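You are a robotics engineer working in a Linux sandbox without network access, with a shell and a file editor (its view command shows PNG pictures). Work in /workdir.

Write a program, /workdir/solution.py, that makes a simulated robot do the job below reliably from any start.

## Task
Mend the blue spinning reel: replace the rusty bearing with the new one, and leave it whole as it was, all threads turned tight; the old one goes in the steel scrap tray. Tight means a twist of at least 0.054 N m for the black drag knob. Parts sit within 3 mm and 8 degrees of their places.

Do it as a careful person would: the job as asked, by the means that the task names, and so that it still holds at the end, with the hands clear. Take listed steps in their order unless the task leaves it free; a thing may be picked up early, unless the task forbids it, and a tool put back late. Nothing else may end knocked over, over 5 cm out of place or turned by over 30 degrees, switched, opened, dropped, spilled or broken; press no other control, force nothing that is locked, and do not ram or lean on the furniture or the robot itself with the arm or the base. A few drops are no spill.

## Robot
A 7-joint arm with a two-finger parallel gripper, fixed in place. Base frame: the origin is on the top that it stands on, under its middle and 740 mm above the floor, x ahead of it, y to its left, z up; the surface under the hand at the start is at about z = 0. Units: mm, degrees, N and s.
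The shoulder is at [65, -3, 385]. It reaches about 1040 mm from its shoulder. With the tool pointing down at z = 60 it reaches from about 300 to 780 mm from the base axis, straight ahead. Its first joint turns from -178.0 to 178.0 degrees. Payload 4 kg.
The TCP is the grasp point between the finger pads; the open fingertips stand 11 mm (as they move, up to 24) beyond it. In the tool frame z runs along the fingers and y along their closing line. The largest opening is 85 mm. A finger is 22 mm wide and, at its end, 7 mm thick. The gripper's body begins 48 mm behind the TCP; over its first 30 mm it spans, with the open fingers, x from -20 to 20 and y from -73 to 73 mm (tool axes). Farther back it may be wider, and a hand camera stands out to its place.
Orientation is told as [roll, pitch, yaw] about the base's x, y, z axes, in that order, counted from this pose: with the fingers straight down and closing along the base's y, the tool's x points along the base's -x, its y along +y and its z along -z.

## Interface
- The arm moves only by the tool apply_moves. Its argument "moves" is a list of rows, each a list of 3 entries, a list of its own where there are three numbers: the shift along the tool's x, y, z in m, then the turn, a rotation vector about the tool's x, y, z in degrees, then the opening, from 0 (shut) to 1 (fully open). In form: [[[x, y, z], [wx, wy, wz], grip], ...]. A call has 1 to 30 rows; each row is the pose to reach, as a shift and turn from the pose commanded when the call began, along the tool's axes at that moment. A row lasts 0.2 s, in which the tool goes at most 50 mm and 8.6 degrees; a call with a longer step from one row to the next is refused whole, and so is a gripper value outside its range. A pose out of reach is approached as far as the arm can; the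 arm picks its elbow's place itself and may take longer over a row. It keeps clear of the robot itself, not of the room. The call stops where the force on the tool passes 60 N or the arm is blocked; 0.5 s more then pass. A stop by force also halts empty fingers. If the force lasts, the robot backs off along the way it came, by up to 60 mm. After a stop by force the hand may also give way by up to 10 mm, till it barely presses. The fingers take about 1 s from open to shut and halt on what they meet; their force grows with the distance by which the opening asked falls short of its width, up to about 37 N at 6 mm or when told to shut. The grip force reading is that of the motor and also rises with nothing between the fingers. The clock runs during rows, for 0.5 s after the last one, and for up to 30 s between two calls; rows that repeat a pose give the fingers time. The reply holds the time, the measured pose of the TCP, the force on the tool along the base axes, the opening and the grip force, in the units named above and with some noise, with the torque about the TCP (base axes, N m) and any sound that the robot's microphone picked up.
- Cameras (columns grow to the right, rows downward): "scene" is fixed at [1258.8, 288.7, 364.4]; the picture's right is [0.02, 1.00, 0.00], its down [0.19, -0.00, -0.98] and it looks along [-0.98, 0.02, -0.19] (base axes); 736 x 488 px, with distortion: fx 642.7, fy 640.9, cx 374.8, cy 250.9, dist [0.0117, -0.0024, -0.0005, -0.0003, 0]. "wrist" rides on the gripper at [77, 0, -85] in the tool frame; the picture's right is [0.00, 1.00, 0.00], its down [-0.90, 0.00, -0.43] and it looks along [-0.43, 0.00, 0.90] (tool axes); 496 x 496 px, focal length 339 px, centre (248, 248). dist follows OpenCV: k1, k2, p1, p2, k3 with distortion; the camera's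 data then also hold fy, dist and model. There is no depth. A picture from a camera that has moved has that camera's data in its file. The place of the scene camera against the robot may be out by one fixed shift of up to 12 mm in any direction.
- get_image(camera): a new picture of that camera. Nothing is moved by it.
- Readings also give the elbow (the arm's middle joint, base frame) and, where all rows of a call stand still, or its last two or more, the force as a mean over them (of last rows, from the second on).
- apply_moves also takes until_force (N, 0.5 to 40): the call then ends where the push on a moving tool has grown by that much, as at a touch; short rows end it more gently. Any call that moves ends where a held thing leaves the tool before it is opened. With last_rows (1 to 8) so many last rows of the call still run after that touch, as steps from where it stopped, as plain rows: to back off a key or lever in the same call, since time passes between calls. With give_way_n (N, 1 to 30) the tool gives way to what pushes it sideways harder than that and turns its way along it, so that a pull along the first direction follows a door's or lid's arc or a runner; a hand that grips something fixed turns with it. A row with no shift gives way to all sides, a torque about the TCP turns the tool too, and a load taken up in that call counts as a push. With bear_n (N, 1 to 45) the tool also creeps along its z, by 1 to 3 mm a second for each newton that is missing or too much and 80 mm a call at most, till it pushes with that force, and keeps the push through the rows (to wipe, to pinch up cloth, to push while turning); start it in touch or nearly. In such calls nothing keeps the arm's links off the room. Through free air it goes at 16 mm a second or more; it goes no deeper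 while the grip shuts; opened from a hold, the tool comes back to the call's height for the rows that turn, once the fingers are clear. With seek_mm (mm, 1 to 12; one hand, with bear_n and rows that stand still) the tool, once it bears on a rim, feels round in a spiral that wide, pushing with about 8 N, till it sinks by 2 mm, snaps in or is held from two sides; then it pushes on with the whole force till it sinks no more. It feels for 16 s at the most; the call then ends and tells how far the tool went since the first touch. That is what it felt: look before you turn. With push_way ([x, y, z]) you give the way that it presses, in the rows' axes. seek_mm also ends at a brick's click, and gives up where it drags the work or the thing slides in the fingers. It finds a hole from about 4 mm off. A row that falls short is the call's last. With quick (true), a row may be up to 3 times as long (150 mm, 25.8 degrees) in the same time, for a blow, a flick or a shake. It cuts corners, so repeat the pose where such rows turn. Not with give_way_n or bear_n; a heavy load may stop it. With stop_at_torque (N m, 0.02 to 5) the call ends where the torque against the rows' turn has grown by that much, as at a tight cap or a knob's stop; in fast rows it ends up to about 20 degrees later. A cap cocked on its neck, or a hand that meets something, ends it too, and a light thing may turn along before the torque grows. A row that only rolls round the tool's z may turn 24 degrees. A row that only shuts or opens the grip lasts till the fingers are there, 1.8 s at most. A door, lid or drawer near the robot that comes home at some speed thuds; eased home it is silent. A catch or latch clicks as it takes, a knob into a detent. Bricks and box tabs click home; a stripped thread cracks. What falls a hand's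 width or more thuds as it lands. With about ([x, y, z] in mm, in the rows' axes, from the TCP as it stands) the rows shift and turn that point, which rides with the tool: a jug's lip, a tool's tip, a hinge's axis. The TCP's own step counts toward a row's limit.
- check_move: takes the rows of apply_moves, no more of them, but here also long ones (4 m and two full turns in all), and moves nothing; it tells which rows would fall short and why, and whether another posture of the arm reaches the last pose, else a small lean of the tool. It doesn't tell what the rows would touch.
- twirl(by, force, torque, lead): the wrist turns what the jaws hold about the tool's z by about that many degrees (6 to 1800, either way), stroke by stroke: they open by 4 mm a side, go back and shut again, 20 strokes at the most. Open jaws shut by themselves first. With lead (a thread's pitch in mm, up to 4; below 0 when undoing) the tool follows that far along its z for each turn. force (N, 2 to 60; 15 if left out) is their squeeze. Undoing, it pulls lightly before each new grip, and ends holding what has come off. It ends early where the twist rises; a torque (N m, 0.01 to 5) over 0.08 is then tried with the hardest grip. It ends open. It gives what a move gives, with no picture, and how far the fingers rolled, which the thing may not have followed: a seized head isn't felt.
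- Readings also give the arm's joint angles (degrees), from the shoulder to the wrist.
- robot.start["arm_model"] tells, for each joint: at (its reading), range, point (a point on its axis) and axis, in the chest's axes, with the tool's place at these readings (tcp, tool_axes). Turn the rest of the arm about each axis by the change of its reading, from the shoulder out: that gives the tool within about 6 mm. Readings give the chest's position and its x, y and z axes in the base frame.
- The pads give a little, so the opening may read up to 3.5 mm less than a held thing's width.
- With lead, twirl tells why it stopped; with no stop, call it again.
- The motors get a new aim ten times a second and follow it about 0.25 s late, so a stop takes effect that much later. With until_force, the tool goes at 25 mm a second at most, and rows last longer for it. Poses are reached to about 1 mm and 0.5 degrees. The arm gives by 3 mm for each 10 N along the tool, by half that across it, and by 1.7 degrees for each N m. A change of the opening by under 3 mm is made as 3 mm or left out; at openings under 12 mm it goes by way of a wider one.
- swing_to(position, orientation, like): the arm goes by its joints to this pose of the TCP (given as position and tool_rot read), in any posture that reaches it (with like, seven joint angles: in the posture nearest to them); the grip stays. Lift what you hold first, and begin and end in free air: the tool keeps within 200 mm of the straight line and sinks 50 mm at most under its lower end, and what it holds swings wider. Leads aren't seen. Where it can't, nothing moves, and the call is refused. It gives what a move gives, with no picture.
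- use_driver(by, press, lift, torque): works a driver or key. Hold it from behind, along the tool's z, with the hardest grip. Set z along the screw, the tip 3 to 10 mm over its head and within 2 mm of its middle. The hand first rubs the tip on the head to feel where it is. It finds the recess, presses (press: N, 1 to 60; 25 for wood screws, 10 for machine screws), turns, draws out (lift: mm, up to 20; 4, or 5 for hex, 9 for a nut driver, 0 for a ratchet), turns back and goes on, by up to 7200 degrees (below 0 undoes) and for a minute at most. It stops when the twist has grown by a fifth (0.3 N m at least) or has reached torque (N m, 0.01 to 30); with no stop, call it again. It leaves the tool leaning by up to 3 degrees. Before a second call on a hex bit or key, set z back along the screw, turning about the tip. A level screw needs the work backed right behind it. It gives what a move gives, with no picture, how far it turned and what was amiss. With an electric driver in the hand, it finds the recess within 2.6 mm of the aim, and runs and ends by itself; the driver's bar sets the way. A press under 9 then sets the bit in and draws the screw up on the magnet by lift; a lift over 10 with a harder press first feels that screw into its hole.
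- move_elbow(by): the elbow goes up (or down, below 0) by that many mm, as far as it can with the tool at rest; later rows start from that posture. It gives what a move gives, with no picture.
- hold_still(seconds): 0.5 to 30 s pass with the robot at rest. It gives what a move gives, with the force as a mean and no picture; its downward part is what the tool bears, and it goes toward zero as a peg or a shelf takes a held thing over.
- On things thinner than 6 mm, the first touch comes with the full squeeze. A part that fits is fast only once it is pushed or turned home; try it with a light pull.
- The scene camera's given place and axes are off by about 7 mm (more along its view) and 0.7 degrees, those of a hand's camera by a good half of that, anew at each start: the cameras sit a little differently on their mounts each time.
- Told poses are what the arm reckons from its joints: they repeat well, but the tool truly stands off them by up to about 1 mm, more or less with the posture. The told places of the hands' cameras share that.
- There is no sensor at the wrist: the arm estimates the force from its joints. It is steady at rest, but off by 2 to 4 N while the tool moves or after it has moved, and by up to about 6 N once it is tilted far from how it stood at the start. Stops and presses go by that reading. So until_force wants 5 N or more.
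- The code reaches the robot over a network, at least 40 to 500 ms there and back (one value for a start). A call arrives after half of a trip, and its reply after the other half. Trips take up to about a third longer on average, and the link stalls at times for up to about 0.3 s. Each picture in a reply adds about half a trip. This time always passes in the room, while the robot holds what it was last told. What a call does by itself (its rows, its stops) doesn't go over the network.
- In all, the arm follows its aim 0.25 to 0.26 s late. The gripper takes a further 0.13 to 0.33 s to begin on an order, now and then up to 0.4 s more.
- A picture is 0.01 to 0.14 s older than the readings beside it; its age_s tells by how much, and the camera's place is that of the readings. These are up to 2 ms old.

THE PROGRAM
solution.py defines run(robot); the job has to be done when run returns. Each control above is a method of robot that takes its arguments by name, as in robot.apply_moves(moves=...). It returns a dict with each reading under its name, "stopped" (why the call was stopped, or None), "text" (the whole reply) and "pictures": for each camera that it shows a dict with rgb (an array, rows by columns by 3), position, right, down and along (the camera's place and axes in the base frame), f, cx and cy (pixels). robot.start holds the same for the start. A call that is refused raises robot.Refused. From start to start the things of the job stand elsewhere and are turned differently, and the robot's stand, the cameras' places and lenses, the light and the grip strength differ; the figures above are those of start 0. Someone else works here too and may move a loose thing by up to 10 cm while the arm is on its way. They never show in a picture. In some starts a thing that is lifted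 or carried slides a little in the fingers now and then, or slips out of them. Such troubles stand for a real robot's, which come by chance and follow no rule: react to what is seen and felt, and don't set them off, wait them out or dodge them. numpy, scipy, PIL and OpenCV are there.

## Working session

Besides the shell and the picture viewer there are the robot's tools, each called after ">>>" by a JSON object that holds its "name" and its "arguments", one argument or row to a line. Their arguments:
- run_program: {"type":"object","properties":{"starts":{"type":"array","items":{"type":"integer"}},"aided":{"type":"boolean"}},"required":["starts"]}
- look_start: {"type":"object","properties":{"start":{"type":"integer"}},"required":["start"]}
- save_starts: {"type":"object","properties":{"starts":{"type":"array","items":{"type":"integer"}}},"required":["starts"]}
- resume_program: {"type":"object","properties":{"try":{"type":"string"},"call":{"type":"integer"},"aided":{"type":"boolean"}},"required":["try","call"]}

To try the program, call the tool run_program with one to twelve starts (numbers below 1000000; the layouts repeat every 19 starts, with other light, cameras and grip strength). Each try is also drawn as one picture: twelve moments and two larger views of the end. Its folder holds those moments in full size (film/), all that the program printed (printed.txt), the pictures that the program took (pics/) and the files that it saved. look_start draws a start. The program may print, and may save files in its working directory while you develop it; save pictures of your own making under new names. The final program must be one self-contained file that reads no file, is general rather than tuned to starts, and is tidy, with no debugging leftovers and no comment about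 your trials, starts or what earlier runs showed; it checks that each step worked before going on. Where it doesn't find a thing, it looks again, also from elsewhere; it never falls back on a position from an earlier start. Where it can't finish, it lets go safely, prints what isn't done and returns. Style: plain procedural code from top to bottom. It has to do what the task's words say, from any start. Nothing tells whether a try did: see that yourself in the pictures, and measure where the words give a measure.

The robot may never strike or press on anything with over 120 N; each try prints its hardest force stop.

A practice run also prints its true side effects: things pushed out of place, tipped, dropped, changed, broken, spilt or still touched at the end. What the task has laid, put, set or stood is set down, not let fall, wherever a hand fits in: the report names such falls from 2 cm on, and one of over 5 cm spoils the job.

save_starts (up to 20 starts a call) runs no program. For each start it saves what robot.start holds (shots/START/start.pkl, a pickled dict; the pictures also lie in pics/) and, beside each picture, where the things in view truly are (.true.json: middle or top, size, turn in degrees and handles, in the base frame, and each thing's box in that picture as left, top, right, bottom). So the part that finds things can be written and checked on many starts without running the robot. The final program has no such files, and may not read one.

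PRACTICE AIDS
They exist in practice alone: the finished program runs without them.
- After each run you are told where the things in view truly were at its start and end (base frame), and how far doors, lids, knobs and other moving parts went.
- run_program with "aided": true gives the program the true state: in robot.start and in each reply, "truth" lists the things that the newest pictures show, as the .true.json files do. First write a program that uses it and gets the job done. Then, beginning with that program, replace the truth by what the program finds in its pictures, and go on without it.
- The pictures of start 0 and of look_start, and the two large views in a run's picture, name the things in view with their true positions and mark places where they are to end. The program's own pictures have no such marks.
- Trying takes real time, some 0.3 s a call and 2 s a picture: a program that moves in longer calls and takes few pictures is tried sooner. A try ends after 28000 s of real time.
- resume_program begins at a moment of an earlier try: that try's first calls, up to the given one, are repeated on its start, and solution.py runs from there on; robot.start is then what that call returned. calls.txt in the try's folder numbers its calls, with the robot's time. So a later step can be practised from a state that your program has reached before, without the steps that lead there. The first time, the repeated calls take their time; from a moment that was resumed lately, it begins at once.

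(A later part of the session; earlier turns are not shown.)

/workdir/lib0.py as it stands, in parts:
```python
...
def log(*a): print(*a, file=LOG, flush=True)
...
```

```bash
cd /workdir; cat > vis0.py <<'EOF'
import numpy as np, cv2, pickle
from scipy.spatial.transform import Rotation as Rot
from scipy.optimize import least_squares
np.set_printoptions(suppress=True, precision=2, linewidth=160)
cal=np.zeros(6)
def cam(pic, c=None):
    c = cal if c is None else c
    A=np.array([pic['right'],pic['down'],pic['along']]).T
    return pic['position']+A@c[:3], A@Rot.from_rotvec(c[3:],degrees=True).as_matrix()
def proj(pic,P,c=None):
    o,A=cam(pic,c); q=(np.asarray(P,float)-o)@A
    return q[...,:2]/q[...,2:]*pic['f']+[pic['cx'],pic['cy']]
def ortho(pic,c,half,res,yaw=0):
    t=np.arange(-half,half+1e-6,res); a,b=np.meshgrid(t,-t)
    cs,sn=np.cos(np.radians(yaw)),np.sin(np.radians(yaw))
    P=np.stack([c[0]+a*cs-b*sn,c[1]+a*sn+b*cs,0*a+c[2]],-1)
    uv=proj(pic,P).astype(np.float32)
    return cv2.remap(pic['rgb'],uv[...,0],uv[...,1],cv2.INTER_CUBIC)
def L(f): return pickle.load(open(f+'.pkl','rb'))['pic']
EOF
cat > t1.py <<'EOF'
from vis0 import *
import vis0
obs=[]
for n,g in [('knob0',(256,284)),('knob1',(259,288)),('knob2',(258,288)),('side0',(258,315))]:
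    p=L('runs/002_start0/'+n); im=p['rgb'].astype(float)
    y=im[...,0]-im[...,2]; x0,y0=g; w=y[y0-8:y0+9,x0-8:x0+9]; m=w>0.5*w.max()
    yy,xx=np.nonzero(m); obs.append((p,np.array([xx.mean()+x0-8,yy.mean()+y0-8])))
def f(x): return np.r_[np.concatenate([(proj(p,[x[6],x[7],185],x[:6])-u)/0.5 for p,u in obs]),x[:3]/3,x[3:6]/0.3]
s=least_squares(f,np.r_[np.zeros(6),407,315]); print(s.x,s.fun)
vis0.cal[:]=s.x[:6]
d='runs/009_start0/'
T=[]
for f_,c in [('runs/002_start0/knob2',(407,315,174.3)),(d+'spool_hover',(456,216,61)),(d+'gear_hover',(502,262,23)),(d+'new_hover',(489.5,397,23)),(d+'in_tray',(571,434,27)),(d+'bare',(407,315,128))]:
    h=32 if 'knob' in f_ or 'spool' in f_ or 'bare' in f_ else 16
    im=ortho(L(f_),c,h,h/200).copy()
    for k in range(-h,h+1,2):
        x=int(200+k*200/h); cv2.line(im,(x,200-(8 if k%10==0 else 3)),(x,200),(255,0,0),1)
    T.append(im)
A=np.vstack([np.hstack(T[:3]),np.hstack(T[3:])])
B=[]
for f_,z in [(d+'bare',28),('runs/002_start0/knob0',140)]:
    im=ortho(L(f_),(407,315,z),150,0.75,45).copy()
    for k in range(-150,151,50):
        x=int(200+k/0.75); cv2.line(im,(x,0),(x,400),(255,255,0),1); cv2.line(im,(0,x),(400,x),(255,255,0),1)
    B.append(im)
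cv2.imwrite('m.png',np.hstack([A,np.vstack(B)])[...,::-1])
import json
for s in range(19):
    t={}
    for c in ['scene','wrist']:
        for x in json.load(open(f'shots/{s}/pics/000_{c}.true.json'))['things']: t[x['name']]=x
    k=t['black drag knob']; a=np.radians(k['yaw']); M=np.array([[np.cos(a),np.sin(a)],[-np.sin(a),np.cos(a)]])
    g=lambda n,key='centre': (np.round(M@(np.array(t[n][key][:2])-k['centre'][:2])),round((t[n]['yaw']-k['yaw']+180)%360-180),t[n].get('tilt')) if n in t else None
    print(s,g('new bearing'),g('scrap','top'),g('spinning reel leaflet'))
EOF
python3 t1.py | sed 's/array//g'
```

```text
[ -4.3    0.54  -0.56  -0.04  -0.06  -0.06 406.37 315.12] [ 0.02  0.3  -0.39 -0.42 -0.4  -0.07  0.72  0.22 -1.43  0.18 -0.19 -0.12 -0.2  -0.19]
0 (([116.,   0.]), 127, 0) (([202., -33.]), -118, None) (([-115.,  267.]), -5, 0)
1 (([  83., -138.]), 51, 0) (([207., -68.]), 107, None) None
2 (([-39., -94.]), -166, 0) (([128.,  -5.]), 10, None) (([-105.,  260.]), 5, 0)
3 (([177., -90.]), -2, 0) (([  62., -149.]), 174, None) (([ 88., 254.]), 2, 0)
4 (([  70., -127.]), 171, 0) (([177.,   1.]), 179, None) (([ 83., 263.]), 10, 0)
5 (([ 196., -123.]), -119, 0) (([150.,  20.]), 0, None) None
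6 (([159., -42.]), -35, 0) (([ 197., -134.]), -124, None) None
7 (([  79., -119.]), 60, 0) (([138.,   8.]), 137, None) (([ 13., 279.]), -8, 0)
8 (([203., -59.]), 145, 0) (([150.,  20.]), 0, None) (([ 81., 240.]), 5, 0)
9 (([  6., -88.]), -130, 0) (([211., -97.]), 101, None) None
10 (([ 187., -108.]), 54, 0) (([135.,  23.]), -17, None) (([  2., 256.]), 7, 0)
11 (([ 115., -102.]), 34, 0) (([129.,  13.]), -54, None) (([ 11., 262.]), -3, 0)
12 (([125.,  33.]), 72, 0) (([ 144., -153.]), 15, None) None
13 (([ 120., -149.]), -25, 52) (([129., -19.]), -175, None) None
14 (([165., -57.]), 69, 0) (([150.,  20.]), 0, None) (([ -5., 235.]), 0, 0)
15 (([ 57., -89.]), -27, 0) (([153.,  -9.]), 19, None) (([ 49., 260.]), 1, 0)
16 (([106.,   4.]), 161, 0) (([ 207., -113.]), 153, None) (([-27., 276.]), -2, 0)
17 (([ 144., -164.]), -29, 0) (([150.,  20.]), 0, None) (([ 40., 274.]), -3, 0)
18 (([ 126., -169.]), 19, 0) (([  42., -141.]), 12, None) None
```

View /workdir/m.png

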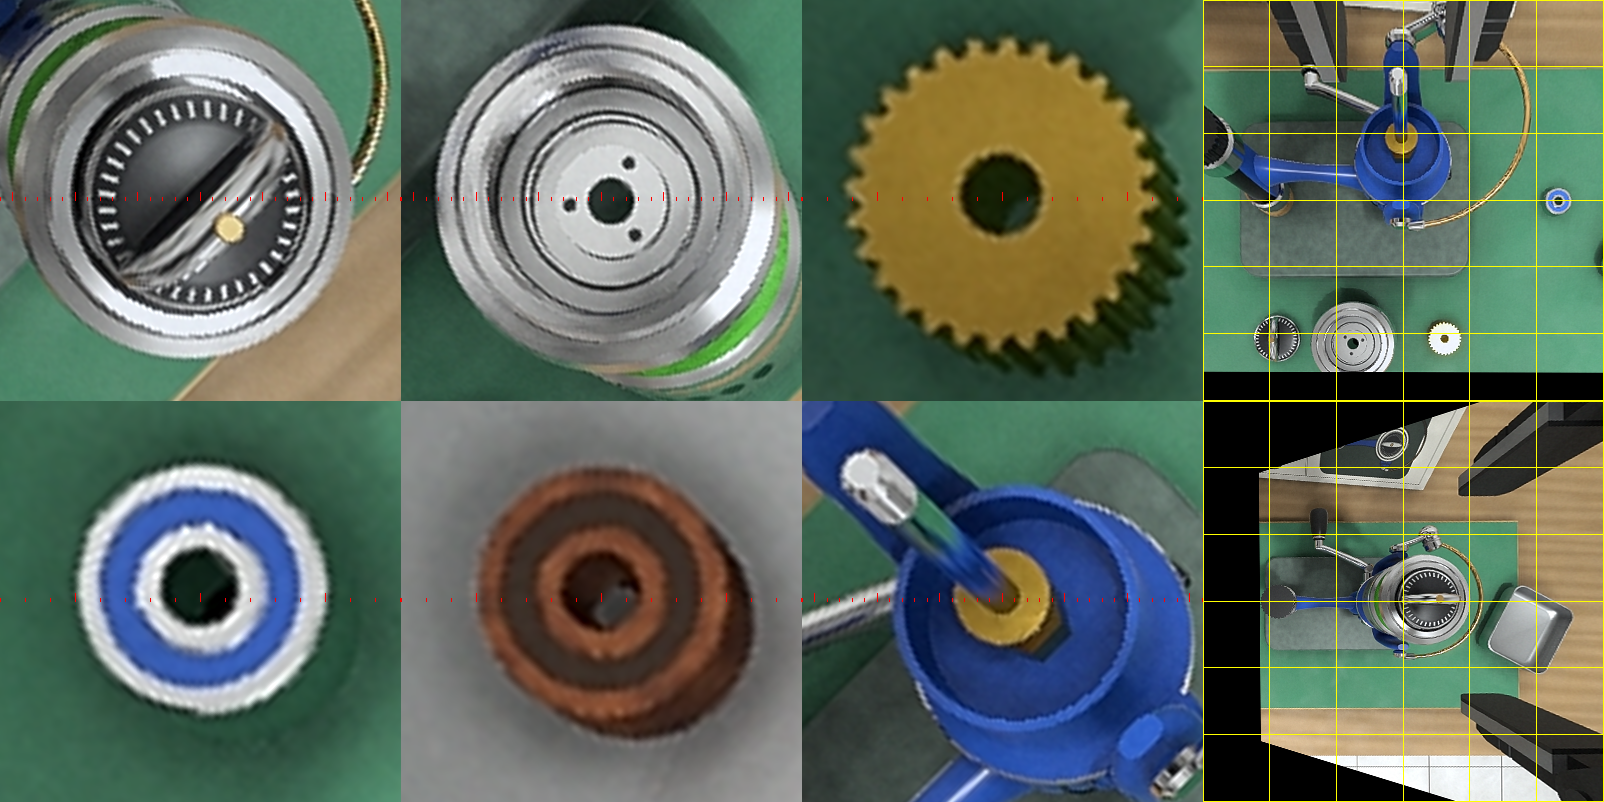

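```bash
cd /workdir; cat > t2.py <<'EOF'
from vis0 import *
def plane(pic,o,a,b,ra,rb,res=0.5):
    A,B=np.meshgrid(np.arange(*ra,res),np.arange(*rb,res))
    P=o+A[...,None]*np.array(a)+B[...,None]*np.array(b)
    uv=proj(pic,P).astype(np.float32)
    im=cv2.remap(pic['rgb'],uv[...,0],uv[...,1],cv2.INTER_CUBIC)
    im=np.clip((im/255.)**0.6*255,0,255).astype(np.uint8).copy()
    for k in range(-300,300,20):
        x=int((k-ra[0])/res); y=int((k-rb[0])/res); c=(255,0,0) if k%100==0 else (255,255,0)
        for yy in range(0,im.shape[0],4):
            if 0<=x<im.shape[1]: im[yy,x]=c
        for xx in range(0,im.shape[1],4):
            if 0<=y<im.shape[0]: im[y,xx]=c
    return im
d=pickle.load(open('shots/2/start.pkl','rb')); a=plane(d['pictures']['scene'],np.array(d['position']),[-1,0,0],[0,0,-1],(-110,130),(-170,50))
d=pickle.load(open('shots/0/start.pkl','rb')); b=plane(d['pictures']['scene'],np.array(d['position']),[0,1,0],[0,0,-1],(-120,120),(-170,50))
c=plane(L('runs/005_start0/open_s'),np.array([407,315,240.]),[0,1,0],[0,0,-1],(-120,120),(-170,50))
d=pickle.load(open('shots/4/start.pkl','rb')); e=plane(d['pictures']['scene'],np.array([548,103,0.]),[.707,.707,0],[0,0,-1],(-150,90),(-200,20))
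f=plane(L('runs/005_start0/held_spool_s'),np.array([407,315,240.]),[-.707,-.707,0],[0,0,-1],(-120,120),(-170,50))
g=plane(L('runs/003_start0/fin_s'),np.array([407,315,202.]),[.707,-.707,0],[0,0,-1],(-120,120),(-170,50))
cv2.imwrite('m.png',np.vstack([np.hstack([a,b,g]),np.hstack([e,f,c])])[...,::-1])
import vis0
vis0.cal[:3]=[-4.3,.5,-.5]
def tri(obs):
    f=lambda x: np.concatenate([proj(L(n),x)-u for n,u in obs]); s=least_squares(f,[400,300,100]); x=s.x-[406.5,315,0]
    return np.round([(x[0]+x[1])/2**.5,(x[1]-x[0])/2**.5,x[2]]),np.abs(s.fun).max().round(1)
r='runs/002_start0/'
print('post',tri([(r+'knob0',(257,37)),(r+'knob1',(114,108)),(r+'knob2',(86,237))]))
print('crank tip',tri([(r+'knob0',(405,117)),(r+'knob1',(297,18)),(r+'knob2',(160,47))]))
print('crank elbow',tri([(r+'knob0',(345,117)),(r+'knob1',(256,72)),(r+'knob2',(165,112))]))
print('roller',tri([(r+'knob0',(342,272)),(r+'knob1',(353,203)),(r+'knob2',(299,145))]))
EOF
python3 t2.py
```

```text
post (array([-95.,  -0., 132.]), np.float64(1.1))
crank tip (array([-59.,  98.,  68.]), np.float64(4.7))
crank elbow (array([-58.,  61.,  67.]), np.float64(1.4))
roller (array([ 21.,  51., 137.]), np.float64(0.6))
```

View /workdir/m.png

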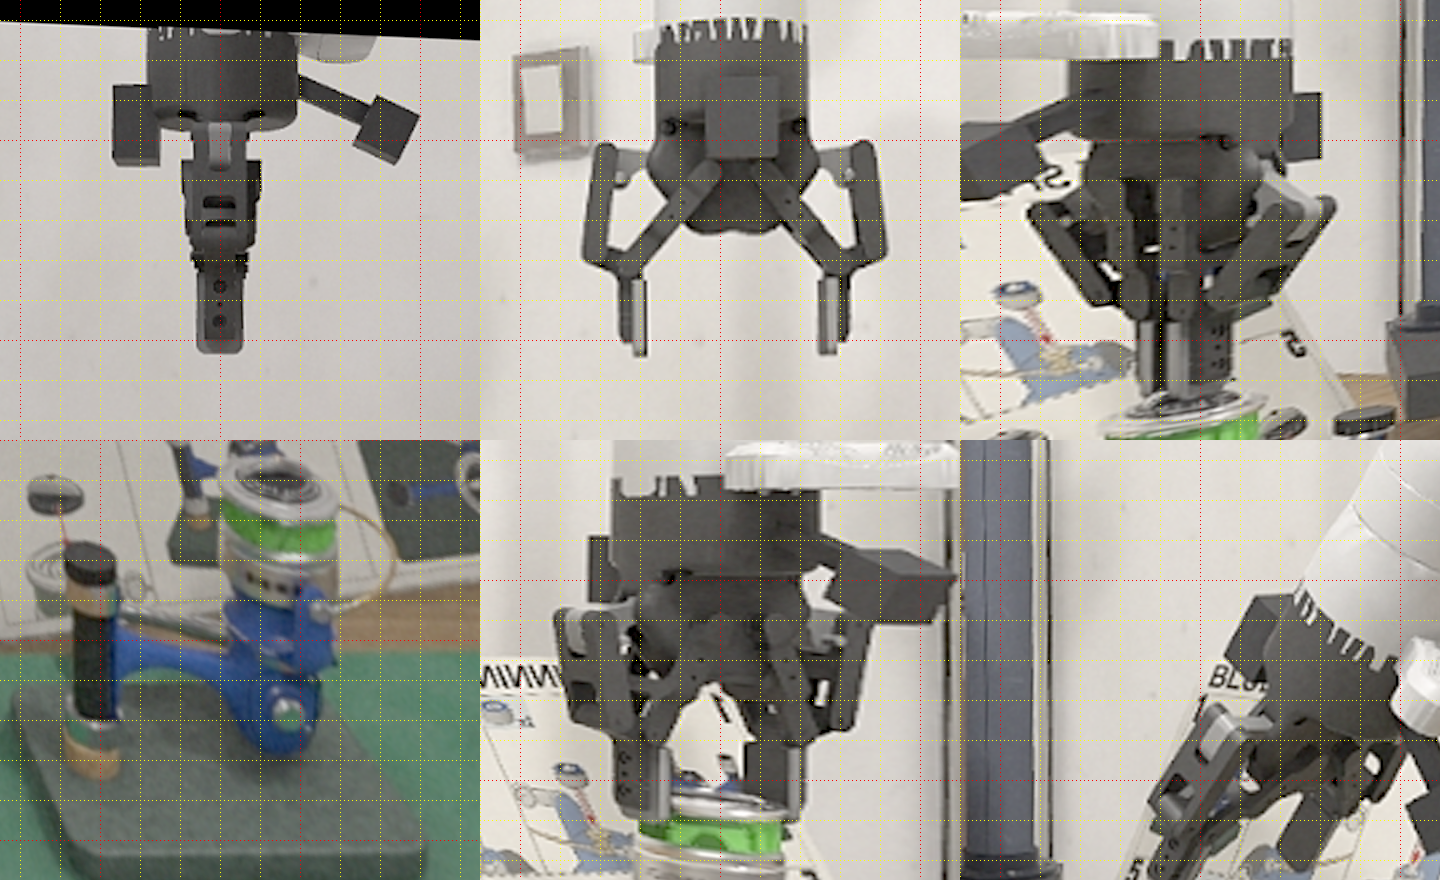

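```bash
cd /workdir; cat > t3.py <<'EOF'
from vis0 import *
import json
def med(pic,c,h):
    o,A=cam(pic); uv=proj(pic,c)
    if not(8<uv[0]<488 and 8<uv[1]<300): return None
    return np.median(ortho(pic,c,h,1).reshape(-1,3),0)
def fmt(x):
    if x is None: return ' '*24
    r,g,b=x; s=r+g+b+30
    return '%3d %3d %3d %5.2f %5.2f '%(r,g,b,(g-r)/s,(g-b)/s)
print('mat'.ljust(25),'wood'.ljust(25),'plate'.ljust(25),'tray'.ljust(25),'leg')
for s in range(19):
    t={}
    for c in ['scene','wrist']:
        for x in json.load(open(f'shots/{s}/pics/000_{c}.true.json'))['things']: t[x['name']]=x
    k=t['black drag knob']; a=np.radians(k['yaw']); P=lambda u,v,z: np.array([k['centre'][0]+u*np.cos(a)-v*np.sin(a),k['centre'][1]+u*np.sin(a)+v*np.cos(a),z])
    pic=pickle.load(open(f'shots/{s}/start.pkl','rb'))['pictures']['wrist']
    first=lambda L_: next((m for m in (med(pic,c,h) for c,h in L_) if m is not None),None)
    print(s%10,fmt(first([(P(-180,-60,14),15),(P(180,-10,14),8)])),'|',fmt(first([(P(-260,0,0),10),(P(280,0,0),10)])),'|',fmt(med(pic,P(-60,40,28),6)),'|',fmt(med(pic,t['scrap']['top'],15)),'|',fmt(med(pic,P(-55,0,95),2)))
EOF
python3 t3.py
```

```text
mat                       wood                      plate                     tray                      leg
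0  91 153 121  0.16  0.08  | 180 153 116 -0.06  0.08  | 107 119 115  0.03  0.01  |                          | 121 136 133  0.04  0.01 
1  68 116  91  0.16  0.08  | 148 119  89 -0.08  0.08  |                          | 153 149 153 -0.01 -0.01  |                         
2  81 136 107  0.16  0.08  | 164 136 104 -0.06  0.07  |  67  74  70  0.03  0.02  |                          |  51  85 167  0.10 -0.25 
3  81 138 108  0.16  0.08  | 165 138 102 -0.06  0.08  |  86  96  94  0.03  0.01  | 154 157 159  0.01 -0.00  |  88 109 149  0.06 -0.11 
4  78 120  89  0.13  0.10  | 158 119  83 -0.10  0.09  |  69  70  63  0.00  0.03  | 171 158 152 -0.03  0.01  |  50  75 140  0.08 -0.22 
5  63 108  86  0.16  0.08  | 127 103  76 -0.07  0.08  |  14  20  32  0.06 -0.12  |                          |  36  62 129  0.10 -0.26 
6  69 116  90  0.15  0.09  | 138 111  80 -0.08  0.09  |                          |                          |                         
7  95 156 122  0.15  0.08  | 181 151 112 -0.06  0.08  | 104 114 109  0.03  0.01  | 236 240 241  0.01 -0.00  | 133 147 140  0.03  0.02 
8  98 153 115  0.14  0.10  | 191 147 102 -0.09  0.10  | 117 114 107 -0.01  0.02  |                          | 118 126 142  0.02 -0.04 
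9  96 155 113  0.15  0.11  | 184 148 101 -0.08  0.10  |  80  87  77  0.03  0.04  |                          |  64  80 108  0.06 -0.10 
0  65 107  80  0.15  0.10  | 157 130  95 -0.07  0.08  |                          | 149 147 142 -0.00  0.01  |                         
1  86 136 103  0.14  0.09  | 170 136 101 -0.08  0.08  | 101 103  97  0.01  0.02  |                          |  60  86 159  0.08 -0.22 
2  87 142 111  0.15  0.08  | 168 138 103 -0.07  0.08  |  66  74  69  0.03  0.02  |                          |  44  78 164  0.11 -0.27 
3  57  99  78  0.16  0.08  | 134 110  79 -0.07  0.09  |                          | 117 121 120  0.01  0.00  |                         
4 254 254 254  0.00  0.00  |                          |  96 104 100  0.02  0.01  | 255 255 255  0.00  0.00  | 113 130 166  0.04 -0.08 
5  76 133 105  0.17  0.08  | 158 140 109 -0.04  0.07  |  89 102  99  0.04  0.01  |                          |                         
6  78 125  92  0.14  0.10  | 154 122  83 -0.08  0.10  |  81  86  78  0.02  0.03  |                          |  97 105 102  0.02  0.01 
7  79 130  99  0.15  0.09  | 158 128  93 -0.07  0.09  |  59  64  61  0.02  0.01  | 254 254 254  0.00  0.00  |  64  86 152  0.07 -0.20 
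8  78 134 103  0.16  0.09  | 127 102  72 -0.08  0.09  |                          |                          |                         
```

```bash
mkdir -p /workdir/src && cd /workdir && cat > src/a_head.py <<'EOF'
"""Replace the rusty bearing of the blue spinning reel.

The drag knob, the spool and the click gear come off the shaft and are parked on the board,
the rusty bearing goes into the scrap tray, and the reel is built up again on the new bearing.
Lengths are in mm and angles in degrees, in the base frame unless a comment says otherwise.
"""
import itertools
from types import SimpleNamespace

import cv2
import numpy as np
from scipy.optimize import least_squares
from scipy.spatial.transform import Rotation

UP = np.array([0.0, 0.0, 1.0])
BOARD_TOP, STAND_TOP, TRAY_FLOOR, SHAFT_TOP = 14.0, 28.0, 18.0, 174.0
TRAVEL_Z = 232.0                 # the fingertips pass over the reel when the TCP is this high
THREAD_PITCH = 1.0
TIGHT_TWIST = 0.25               # N m; well over the 0.054 asked and over the reading's noise

# seat: height of the part's underside on the reel. face: height of its round pattern over its
# underside. hold: height at which it is gripped. width: what the jaws read when they hold it.
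# edges: radii of the face's circles. tint: a colour, its band, and the bands that lack it.
BEARING = dict(seat=128.0, face=9.0, height=9.0, radius=10.0, hold=4.5, width=19.7, opening=32.0,
               edges=(3.2, 5.0, 8.0, 10.0))
PARTS = {
    "drag knob": dict(seat=169.0, face=5.0, height=16.0, radius=17.5, hold=10.8, width=6.5, opening=24.0,
                      edges=(13.6, 17.0), tint=("dark", (7.0, 13.0), [(19.5, 24.0)])),
    "spool": dict(seat=125.0, face=44.5, height=47.0, radius=28.5, hold=39.0, width=56.3, opening=72.0,
                  edges=(3.8, 9.5, 13.7, 18.2, 28.0), tint=("steel", (6.0, 26.0), [(30.0, 36.0)])),
    "click gear": dict(seat=137.0, face=9.0, height=9.0, radius=12.0, hold=4.5, width=24.3, opening=36.0,
                       edges=(3.3, 11.4), tint=("brass", (4.0, 11.0), [(0.0, 2.8), (12.5, 15.0)])),
    "rusty bearing": dict(BEARING, tint=("rust", (3.5, 10.0), [(11.0, 14.0)])),
    "new bearing": dict(BEARING, tint=("blue", (5.2, 7.8), [(3.2, 4.8), (8.3, 10.0)])),
    "collar": dict(seat=128.0, face=0.0, radius=7.5, edges=(7.5,), tint=("brass", (3.5, 7.0), [(8.0, 11.0)])),
}

# Shapes are rounded boxes: x, y, yaw, half length, half width, rounding, top.
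# The reel's are told from its shaft, with x toward the bail and y toward the crank.
STAND = (-37, 0, 0, 77, 48, 10, STAND_TOP)
REEL_SHAPES = [(-95, 0, 0, 0, 0, 15, 134), (-50, 0, 0, 45, 0, 8, 108), (0, 0, 0, 0, 0, 30, 187),
               (0, 0, 0, 0, 22, 22, 138), (12, 4, 0, 0, 0, 50, 140), (21, 51, 0, 0, 0, 12, 142),
               (-29, 48, -24, 32, 0, 8, 80), (-59, 78, 0, 0, 14, 11, 80)]
# The leaflet leans away from the board's edge on the side of the crank.
LEAFLET_SHAPES = [(0, 330 + 25 * i, 0, 340, 200, 0, min(55 * (i + 1), 270)) for i in range(5)]
BOARD_HALF, TRAY_HALF, TRAY_TOP = (220, 125), (45, 40), 34.0

S = SimpleNamespace()            # what is known of the robot and the room


class Setback(Exception):
    """A step went wrong in a way that another attempt may put right."""


class GiveUp(Exception):
    """The job cannot be finished."""


# ---------------------------------------------------------------- geometry

def wrap(angle, period=360.0):
    return (angle + period / 2) % period - period / 2


def heading(angle):
    return np.array([np.cos(np.radians(angle)), np.sin(np.radians(angle)), 0.0])


def bearing_of(vector):
    return float(np.degrees(np.arctan2(vector[1], vector[0])))


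def at_height(point, z):
    return np.array([point[0], point[1], z], float)


def placed(shape, pose):
    """A shape that is told in the frame of pose (x, y, yaw), in the base frame."""
    x, y, _ = at_height(pose, 0) + shape[0] * heading(pose[2]) + shape[1] * heading(pose[2] + 90)
    return (x, y, shape[2] + pose[2], *shape[3:])


def outside(points, shape):
    """How far points lie outside a shape, seen from above (negative inside)."""
    offset = np.asarray(points)[..., :2] - shape[:2]
    along = np.abs(offset @ heading(shape[2])[:2]) - shape[3]
    across = np.abs(offset @ heading(shape[2] + 90)[:2]) - shape[4]
    corner = np.hypot(np.maximum(along, 0), np.maximum(across, 0))
    return corner + np.minimum(np.maximum(along, across), 0) - shape[5]


def disc(radius):
    return (0, 0, 0, 0, 0, radius)


def box(half, grow=0.0, rounding=0.0):
    return (0, 0, 0, half[0] - rounding + grow, half[1] - rounding + grow, rounding)


def tilted(tilt, toward):
    """Axes of a face whose normal (the third column) leans by tilt toward a direction."""
    return Rotation.from_rotvec(tilt * heading(toward + 90), degrees=True).as_matrix()


EOF
cat > src/b_vision.py <<'EOF'
# ---------------------------------------------------------------- pictures

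def camera(picture, error=None):
    """Place and axes of a picture's camera, less the error of its mount."""
    error = picture["error"] if error is None else error
    axes = np.array([picture["right"], picture["down"], picture["along"]]).T
    return picture["position"] + axes @ error[:3], axes @ Rotation.from_rotvec(error[3:], degrees=True).as_matrix()


def project(picture, points, error=None):
    origin, axes = camera(picture, error)
    local = (np.asarray(points, float) - origin) @ axes
    return local[..., :2] / np.maximum(local[..., 2:], 1.0) * picture["f"] + (picture["cx"], picture["cy"])


def grid(half, step):
    count = int(round(half / step))
    return np.stack(np.meshgrid(*[np.arange(-count, count + 1) * step] * 2), axis=-1)


def flat_view(picture, centre, half, step, axes=np.eye(3)):
    """The picture laid onto a plane through centre: its colours, what of it is seen, its points."""
    points = centre + grid(half, step) @ axes[:, :2].T
    pixels = project(picture, points).astype(np.float32)
    colours = cv2.remap(picture["rgb"].astype(np.float32), pixels, None, cv2.INTER_LINEAR, cv2.BORDER_REPLICATE)
    seen = cv2.remap(picture["clear"], pixels, None, cv2.INTER_NEAREST) > 0
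    return colours, seen, points


def tint(colours, name):
    """How much each pixel is of the named colour, from 0 to 1."""
    red, green, blue = np.moveaxis(colours, -1, 0)
    total = red + green + blue + 30
    most, least = colours.max(axis=-1), colours.min(axis=-1)
    value, low, high = {
        "mat": (np.minimum(green - red, 2 * (green - blue)) / total, 0.05, 0.10),
        "blue": ((blue - np.maximum(red, green)) / total, 0.02, 0.14),
        "brass": ((np.minimum(red, green) - blue) / total, 0.10, 0.20),
        "rust": ((red - green) / total, 0.09, 0.18),
        "steel": ((most - least) / total, 0.10, 0.05),
        "dark": (most, 110.0, 60.0),
    }[name]
    return np.clip((value - low) / (high - low), 0, 1).astype(np.float32)


def sweep(image, kernel):
    return cv2.filter2D(image.astype(np.float32), -1, kernel.astype(np.float32), borderType=cv2.BORDER_CONSTANT)


def mean_within(values, seen, region):
    """At each place, the mean of the seen values in a region round it; less where little is seen."""
    return sweep(values * seen, region) / np.maximum(sweep(seen, region), 0.6 * region.sum())


def peak(score, points):
    """The highest score and its place, refined between the grid's points."""
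    row, column = np.unravel_index(np.argmax(score), score.shape)
    place = points[row, column].copy()
    if 0 < row < score.shape[0] - 1 and 0 < column < score.shape[1] - 1:
        for before, after in (((row - 1, column), (row + 1, column)), ((row, column - 1), (row, column + 1))):
            bend = 2 * score[row, column] - score[before] - score[after]
            if bend > 1e-9:
                place += (points[after] - points[before]) * (score[after] - score[before]) / (4 * bend)
    return float(score[row, column]), place


def face_scores(picture, name, centre, reach, step, axes=np.eye(3)):
    """How well a part's face fits at each place near centre: by its circles and by its colour."""
    part = PARTS[name]
    colour, band, other_bands = part["tint"]
    size = other_bands[-1][1]
    colours, seen, points = flat_view(picture, centre, reach + size, step, axes)
    offsets = grid(size, step)
    radius = np.hypot(offsets[..., 0], offsets[..., 1])
    outward = np.exp(2j * np.arctan2(offsets[..., 1], offsets[..., 0]))

    pixel = np.linalg.norm(camera(picture)[0] - centre) / picture["f"]
    soft = cv2.GaussianBlur(np.log(colours + 25), (0, 0), max(0.6, (0.8 if name == "click gear" else 0.3) / step))
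    slope = (cv2.Sobel(soft, -1, 1, 0) + 1j * cv2.Sobel(soft, -1, 0, 1)) / (8 * step)
    weak = (0.12 if name == "click gear" else 0.10) / max(pixel, 0.5)
    lines = (slope ** 2).sum(axis=-1) / ((np.abs(slope) ** 2).sum(axis=-1) + weak ** 2) * seen
    rings = [np.exp(-0.5 * ((radius - edge) / (0.6 * step + 0.2)) ** 2) for edge in part["edges"]]
    kernel = sum(ring / ring.sum() * edge for ring, edge in zip(rings, np.sqrt(part["edges"])))
    kernel /= kernel.sum()
    if name == "drag knob":                                  # the scale's ticks run across the circles
        ticks = np.clip(1.2 - np.abs(radius - 15.2), 0, 1)
        kernel = 0.5 * kernel - ticks / ticks.sum() * (pixel < 0.75) + 0.5 * kernel * (pixel >= 0.75)
    circles = sweep(lines.real, kernel * outward.real) + sweep(lines.imag, kernel * outward.imag)

    def within(limits):
        return np.clip(np.minimum(radius - limits[0], limits[1] - radius) / step + 0.5, 0, 1)

    shade = tint(colours, colour)
    inside = mean_within(shade, seen, within(band))
    contrast = inside - mean_within(shade, seen, sum(within(other) for other in other_bands))
    inner = (slice(len(radius) // 2, -(len(radius) // 2)),) * 2
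    return circles[inner], contrast[inner], points[inner]


def fit_face(pictures, name, centre, reach, rises=(0.0,), axes=np.eye(3), step=0.5):
    """The place near centre at which a part's face fits all the pictures best, and its score."""
    best = (-np.inf, centre)
    for rise in rises:
        maps = [face_scores(picture, name, centre + rise * axes[:, 2], reach, step, axes) for picture in pictures]
        score = np.mean([circles + 0.5 * contrast for circles, contrast, _ in maps], axis=0)
        best = max(best, peak(score, maps[0][2]), key=lambda found: found[0])
    return best


def fin_direction(picture, face):
    """The direction of the knob's fin, from the run of its edges."""
    colours, _, _ = flat_view(picture, face + 7 * UP, 12, 0.3)
    soft = cv2.GaussianBlur(np.log(colours.mean(axis=-1) + 25), (0, 0), 1.5)
    slope = cv2.Sobel(soft, -1, 1, 0) + 1j * cv2.Sobel(soft, -1, 0, 1)
    middle = np.linalg.norm(grid(12, 0.3), axis=-1) < 8.5
    return float(np.degrees(np.angle((slope[middle] ** 2).sum())) / 2 + 90)


def fit_outline(layers, points, step, size, yaws, allowed=True):
    """The pose (x, y, yaw) at which shapes fit colour maps best, and its score.

    Each layer is (map, seen, weight, shape, hole): the map's mean within shape, less hole.
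    """
    offsets = grid(size, step)
    best = (-np.inf, None)
    for yaw in yaws:
        score = 0
        for values, seen, weight, shape, hole in layers:
            region = np.clip(0.5 - outside(offsets, placed(shape, (0, 0, yaw))) / step, 0, 1)
            if hole:
                region *= np.clip(0.5 + outside(offsets, placed(hole, (0, 0, yaw))) / step, 0, 1)
            score = score + weight * mean_within(values, seen, region)
        value, place = peak(np.where(allowed, score, -1.0), points)
        if value > best[0]:
            best = (value, np.array([place[0], place[1], yaw]))
    return best


def mat_middle(picture):
    """The middle of the largest patch of green mat in a picture, or None."""
    mat = tint(cv2.GaussianBlur(picture["rgb"].astype(np.float32), (0, 0), 1.5), "mat") > 0.7
    mat = cv2.morphologyEx((mat & (picture["clear"] > 0)).astype(np.uint8), cv2.MORPH_OPEN, np.ones((5, 5)))
    count, labels, stats, _ = cv2.connectedComponentsWithStats(mat)
    if count < 2 or stats[1:, cv2.CC_STAT_AREA].max() < 1500:
        return None
    rows, columns = np.nonzero(labels == 1 + np.argmax(stats[1:, cv2.CC_STAT_AREA]))
    origin, axes = camera(picture)
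    rays = np.stack([columns - picture["cx"], rows - picture["cy"], np.full(len(rows), picture["f"])], -1) @ axes.T
    rays = rays[rays[:, 2] < -0.05 * picture["f"]]
    if len(rays) < 1000:
        return None
    spots = origin + rays * (BOARD_TOP - origin[2]) / rays[:, 2:]
    return at_height(cv2.minAreaRect(spots[:, :2].astype(np.float32))[0], BOARD_TOP)


def fit_board(picture, near):
    colours, seen, points = flat_view(picture, at_height(near, BOARD_TOP), 420, 4)
    mat = tint(colours, "mat")
    layers = [(mat, seen, 1, box(BOARD_HALF, -3), box(BOARD_HALF, -27)),
              (mat, seen, -1, box(BOARD_HALF, 21), box(BOARD_HALF, -3))]
    _, pose = fit_outline(layers, points, 4, 290, range(0, 180, 6))
    return fit_outline(layers, points, 4, 290, pose[2] + np.arange(-4, 4.1, 1))


def fit_reel(picture, near):
    """The reel's pose from its grey stand, its blue leg and the black cap of its post."""
    def layer(z, colour):
        colours, seen, points = flat_view(picture, at_height(near, z), 330, 3)
        return tint(colours, colour), seen, points

    mat, seen, points = layer(STAND_TOP, "mat")
    rim, cap = (*STAND[:5], 24), (-95, 0, 0, 0, 0, 11)
    layers = [(mat, seen, 1.0, rim, STAND), (mat, seen, -1.0, STAND, (*STAND[:3], 62, 33, 10)),
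              (*layer(95, "blue")[:2], 0.4, (-52, 0, 0, 22, 0, 4), None),
              (*layer(133, "dark")[:2], 0.3, cap, None)]
    _, pose = fit_outline(layers, points, 3, 160, range(0, 360, 6))
    return fit_outline(layers, points, 3, 160, pose[2] + np.arange(-4, 4.1, 1))


def hidden(picture, points, shapes):
    """Which points the shapes cover or hide from the picture's camera."""
    origin = camera(picture)[0]
    covered = np.zeros(points.shape[:-1], bool)
    for shape in shapes:
        for z in np.linspace(points[..., 2].max(), shape[6], 6) if shape[6] > points[..., 2].max() else []:
            covered |= outside(points + (origin - points) * (z - points[..., 2:]) / (origin[2] - points[..., 2:]), shape) < 0
    return covered


def fit_tray(picture, near, reach):
    """The tray: a steel-coloured box with none of that colour round it."""
    colours, seen, points = flat_view(picture, at_height(near, TRAY_TOP - 7), reach + 75, 2.5)
    steel = tint(colours, "steel")
    seen &= ~hidden(picture, points, reel_shapes() + part_shapes(skip=("rusty bearing",)))
    seen &= outside(points, placed(STAND, S.reel)) > 3
    allowed = (outside(points, placed(box(BOARD_HALF), S.board)) < 90) & (outside(points, placed(STAND, S.reel)) > 25)
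    allowed &= (outside(points, placed(LEAFLET_SHAPES[0], S.reel)) > 15) & (outside(points, (*near[:2], 0, 0, 0, reach)) < 0)
    layers = [(steel, seen, 1, box(TRAY_HALF, -3, 8), None),
              (1 - steel, seen, 1, box(TRAY_HALF, 18, 12), box(TRAY_HALF, 5, 10))]
    score, pose = fit_outline(layers, points, 2.5, 85, range(0, 180, 10), allowed)
    return score - 1, pose


EOF
cat > t4.py <<'EOF'
import pickle,json,time,sys
exec(open('src/a_head.py').read()+open('src/b_vision.py').read())
np.set_printoptions(suppress=True, precision=1, linewidth=160)
def reel_shapes(): return [placed(s,S.reel) for s in REEL_SHAPES]
def part_shapes(skip=()): return []
def prep(p,wrist=True,err=np.zeros(6)):
    c=np.ones(p['rgb'].shape[:2],np.uint8)
    if wrist: c[300:,:150]=0; c[300:,350:]=0
    return dict(p,clear=c,error=err)
for s in range(19):
    t={}
    for c in ['scene','wrist']:
        for x in json.load(open(f'shots/{s}/pics/000_{c}.true.json'))['things']: t[x['name']]=x
    k=t['black drag knob']; true=np.array([*k['centre'][:2],k['yaw']]); bd=np.array(placed((-10,-15,0),true))
    P=pickle.load(open(f'shots/{s}/start.pkl','rb'))['pictures']
    m=mat_middle(prep(P['scene'],False)); w=prep(P['wrist']); t0=time.time()
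    a,b=fit_board(w,m); c,r=fit_reel(w,m); S.reel=true; S.board=bd
    d,tr=fit_tray(w,bd,280); T=t['scrap']
    print(s,(m-bd)[:2],'board %.2f'%a,wrap(b-bd,180),'reel %.2f'%c,wrap(r-true),'tray %.2f'%d,tr[:2]-T['top'][:2],round(wrap(tr[2]-T['yaw'],180)),'%.1f'%(time.time()-t0))
err=np.array([-4.3,.54,-.56,-.04,-.06,-.06])
L=lambda f: prep(pickle.load(open(f+'.pkl','rb'))['pic'],False,err)
d='runs/009_start0/'
for f,n,c in [('runs/002_start0/knob0','drag knob',(407,315,174)),('runs/002_start0/knob1','drag knob',(407,315,174)),('runs/002_start0/knob2','drag knob',(407,315,174)),(d+'bare','drag knob',(410,170,19)),(d+'spool_hover','drag knob',(410,170,19)),(d+'spool_hover','spool',(456,216,58.5)),(d+'spool_on','spool',(407,315,169.5)),(d+'gear_hover','click gear',(502,262,23)),(d+'bare','click gear',(502,262,23)),(d+'gear_on','click gear',(407,315,146)),(d+'new_hover','new bearing',(489.5,397,23)),(d+'bare','new bearing',(489.5,397,23)),(d+'new_on','new bearing',(407,315,137)),(d+'rusty_on','rusty bearing',(407,315,137)),(d+'in_tray','rusty bearing',(571,434,27)),(d+'bare','collar',(407,315,128))]:
    p=L(f); c=np.array(c,float); t0=time.time(); sc,x=fit_face([p],n,c,12); t1=time.time()-t0
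    ci,co,_=face_scores(p,n,x,1,.5); s2,x2=fit_face([p],n,c,12,np.arange(-10,10.1,1))
    others=[round(fit_face([p],m,c,12)[0],2) for m in PARTS if m!=n]
    print(f.split('/')[-1],n,'%.2f (%.2f %.2f)'%(sc,ci[2,2],co[2,2]),x-c,'z',(x2-c)[2],others,'%.3f'%t1, round(fin_direction(p,x)) if 'knob' in n else '')
EOF
python3 t4.py
```

```text
0 [13.5  6. ] board 0.79 [0.5 6.3 0. ] reel 1.09 [-4.  9.  1.] tray 0.99 [7.3 7. ] 3 1.8
1 [-17.1 -14.8] board 0.68 [-3.7  4.1  1. ] reel 0.95 [-0.8  6.   0. ] tray 0.99 [4.1 3.1] 3 1.8
2 [-1.3  0.2] board 0.91 [-0.9 -1.7  0. ] reel 1.08 [ -56.9  -56.6 -180. ] tray 0.41 [ -66.7 -380.9] -15 1.8
3 [42.7 14.6] board 0.84 [-0.1 -0.3  0. ] reel 1.12 [-1.   2.2 -1. ] tray 0.68 [3.2 2.7] -19 1.8
4 [-11.    3.1] board 0.83 [-0.3 -2.   0. ] reel 1.08 [-53.  -54.5 179. ] tray 0.97 [-0.3 -4. ] 86 1.8
5 [7.2 4.2] board 0.76 [2.3 3.7 0. ] reel 1.09 [ 1.8  4.8 10. ] tray 0.19 [-186.6 -246.3] -30 1.8
6 [-0.8 12.1] board 0.74 [-7.5  3.5  0. ] reel 0.70 [-6.   2.5  1. ] tray 0.44 [ -31.7 -162.9] -41 1.7
7 [-13.6   1. ] board 0.83 [-5.   4.2  0. ] reel 1.00 [-6.6  6.5  0. ] tray 0.99 [-1.1  5.6] -2 1.7
8 [28.3 -5.1] board 0.83 [-3.9  1.7 -1. ] reel 1.11 [-0.1 -5.3  0. ] tray 0.66 [18.2  3.1] 80 1.7
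9 [-27.2  -2.2] board 0.90 [ 0.3 -2.3  0. ] reel 1.25 [ 0.8 -3.9  0. ] tray 0.25 [-158.2 -342.4] 64 1.7
10 [-42.2  45.9] board 0.89 [4.9 4.8 0. ] reel 0.99 [6.5 4.1 1. ] tray 1.00 [6.2 3.8] -3 1.7
11 [15.8  6.4] board 0.85 [ 1.  -1.4  0. ] reel 1.12 [-1.4  1.4 -1. ] tray 0.96 [7.3 3.7] -1 1.7
12 [-2.1 13.3] board 0.90 [-2.5 -2.2  1. ] reel 1.19 [-1.8 -1.1  1. ] tray 0.67 [-4.4  0.2] 10 1.7
13 [ -0.9 -14.9] board 0.80 [ 5.2 -3.8  0. ] reel 0.99 [12.3 -5.7  1. ] tray 1.00 [ 8.5 -5.5] 5 1.7
14 [-2.6 10.3] board 0.73 [1.6 3.6 0. ] reel 1.05 [ 3.7 10.2 -1. ] tray 0.99 [6.8 6.3] -5 1.7
15 [-11.4  -5.4] board 0.81 [-2.7  4.9  0. ] reel 0.74 [ -8.8 -76.6 -72. ] tray 0.99 [1.1 3.9] -4 1.7
16 [-14.7  -2.5] board 0.86 [-10.2  -2.9   0. ] reel 1.16 [-5.6 -8.1  1. ] tray 0.08 [ 128.1 -142.8] -53 1.7
17 [ 16.4 -13.1] board 0.84 [-1.7 -2.4  0. ] reel 1.45 [-1.8 -0.8  1. ] tray 0.99 [0.4 1.7] 5 1.7
18 [-123.1   32.4] board 0.77 [-4.9  0.7  0. ] reel 1.05 [-1.9 -0.1  0. ] tray 0.92 [1.4 1.9] -2 1.7
knob0 drag knob 0.92 (0.68 0.49) [-0.1  0.6  0. ] z -3.0 [0.58, 0.27, 0.22, 0.22, 0.41] 0.011 45
knob1 drag knob 0.93 (0.67 0.55) [0.3 0.1 0. ] z -2.0 [0.64, 0.27, 0.24, 0.24, 0.37] 0.011 46
knob2 drag knob 0.77 (0.63 0.29) [-0.  -0.4  0. ] z 0.0 [0.64, 0.25, 0.27, 0.27, 0.39] 0.010 45
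bare drag knob 0.53 (0.25 0.59) [1.  1.3 0. ] z -1.0 [0.3, 0.21, 0.19, 0.2, 0.32] 0.011 134
spool_hover drag knob 0.87 (0.67 0.43) [-0.   0.4  0. ] z -4.0 [0.29, 0.22, 0.17, 0.16, 0.33] 0.011 136
spool_hover spool 0.93 (0.61 0.65) [0.3 1.  0. ] z 1.0 [0.1, 0.43, 0.31, 0.31, 0.3] 0.017 
spool_on spool 0.84 (0.53 0.63) [0.9 0.3 0. ] z 0.0 [0.06, 0.24, 0.19, 0.19, 0.24] 0.017 
gear_hover click gear 1.11 (0.70 0.81) [-0.   0.4  0. ] z 5.0 [0.1, 0.07, 0.2, 0.19, 0.36] 0.007 
bare click gear 0.80 (0.86 -0.12) [0.9 1.6 0. ] z 10.0 [0.32, 0.28, 0.2, 0.2, 0.32] 0.007 
gear_on click gear 0.93 (0.55 0.79) [0.2 0.2 0. ] z 4.0 [0.14, 0.07, 0.16, 0.32, 0.48] 0.007 
new_hover new bearing 1.35 (0.87 0.96) [0. 1. 0.] z 0.0 [0.13, 0.22, 0.53, 0.86, 0.73] 0.005 
bare new bearing 1.28 (0.85 0.87) [0.4 2.4 0. ] z -1.0 [0.24, 0.32, 0.59, 0.85, 0.78] 0.005 
new_on new bearing 0.99 (0.60 0.79) [0.3 0.4 0. ] z 0.0 [0.18, 0.18, 0.43, 0.61, 0.55] 0.005 
rusty_on rusty bearing 0.72 (0.49 0.45) [0.5 0.4 0. ] z 3.0 [0.2, 0.13, 0.41, 0.53, 0.43] 0.006 
in_tray rusty bearing 0.97 (0.71 0.54) [0.1 0.7 0. ] z 1.0 [0.16, 0.19, 0.49, 0.71, 0.58] 0.006 
bare collar 1.01 (0.69 0.66) [-0.1  0.8  0. ] z 6.0 [0.19, 0.09, 0.39, 0.3, 0.21] 0.006 
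```

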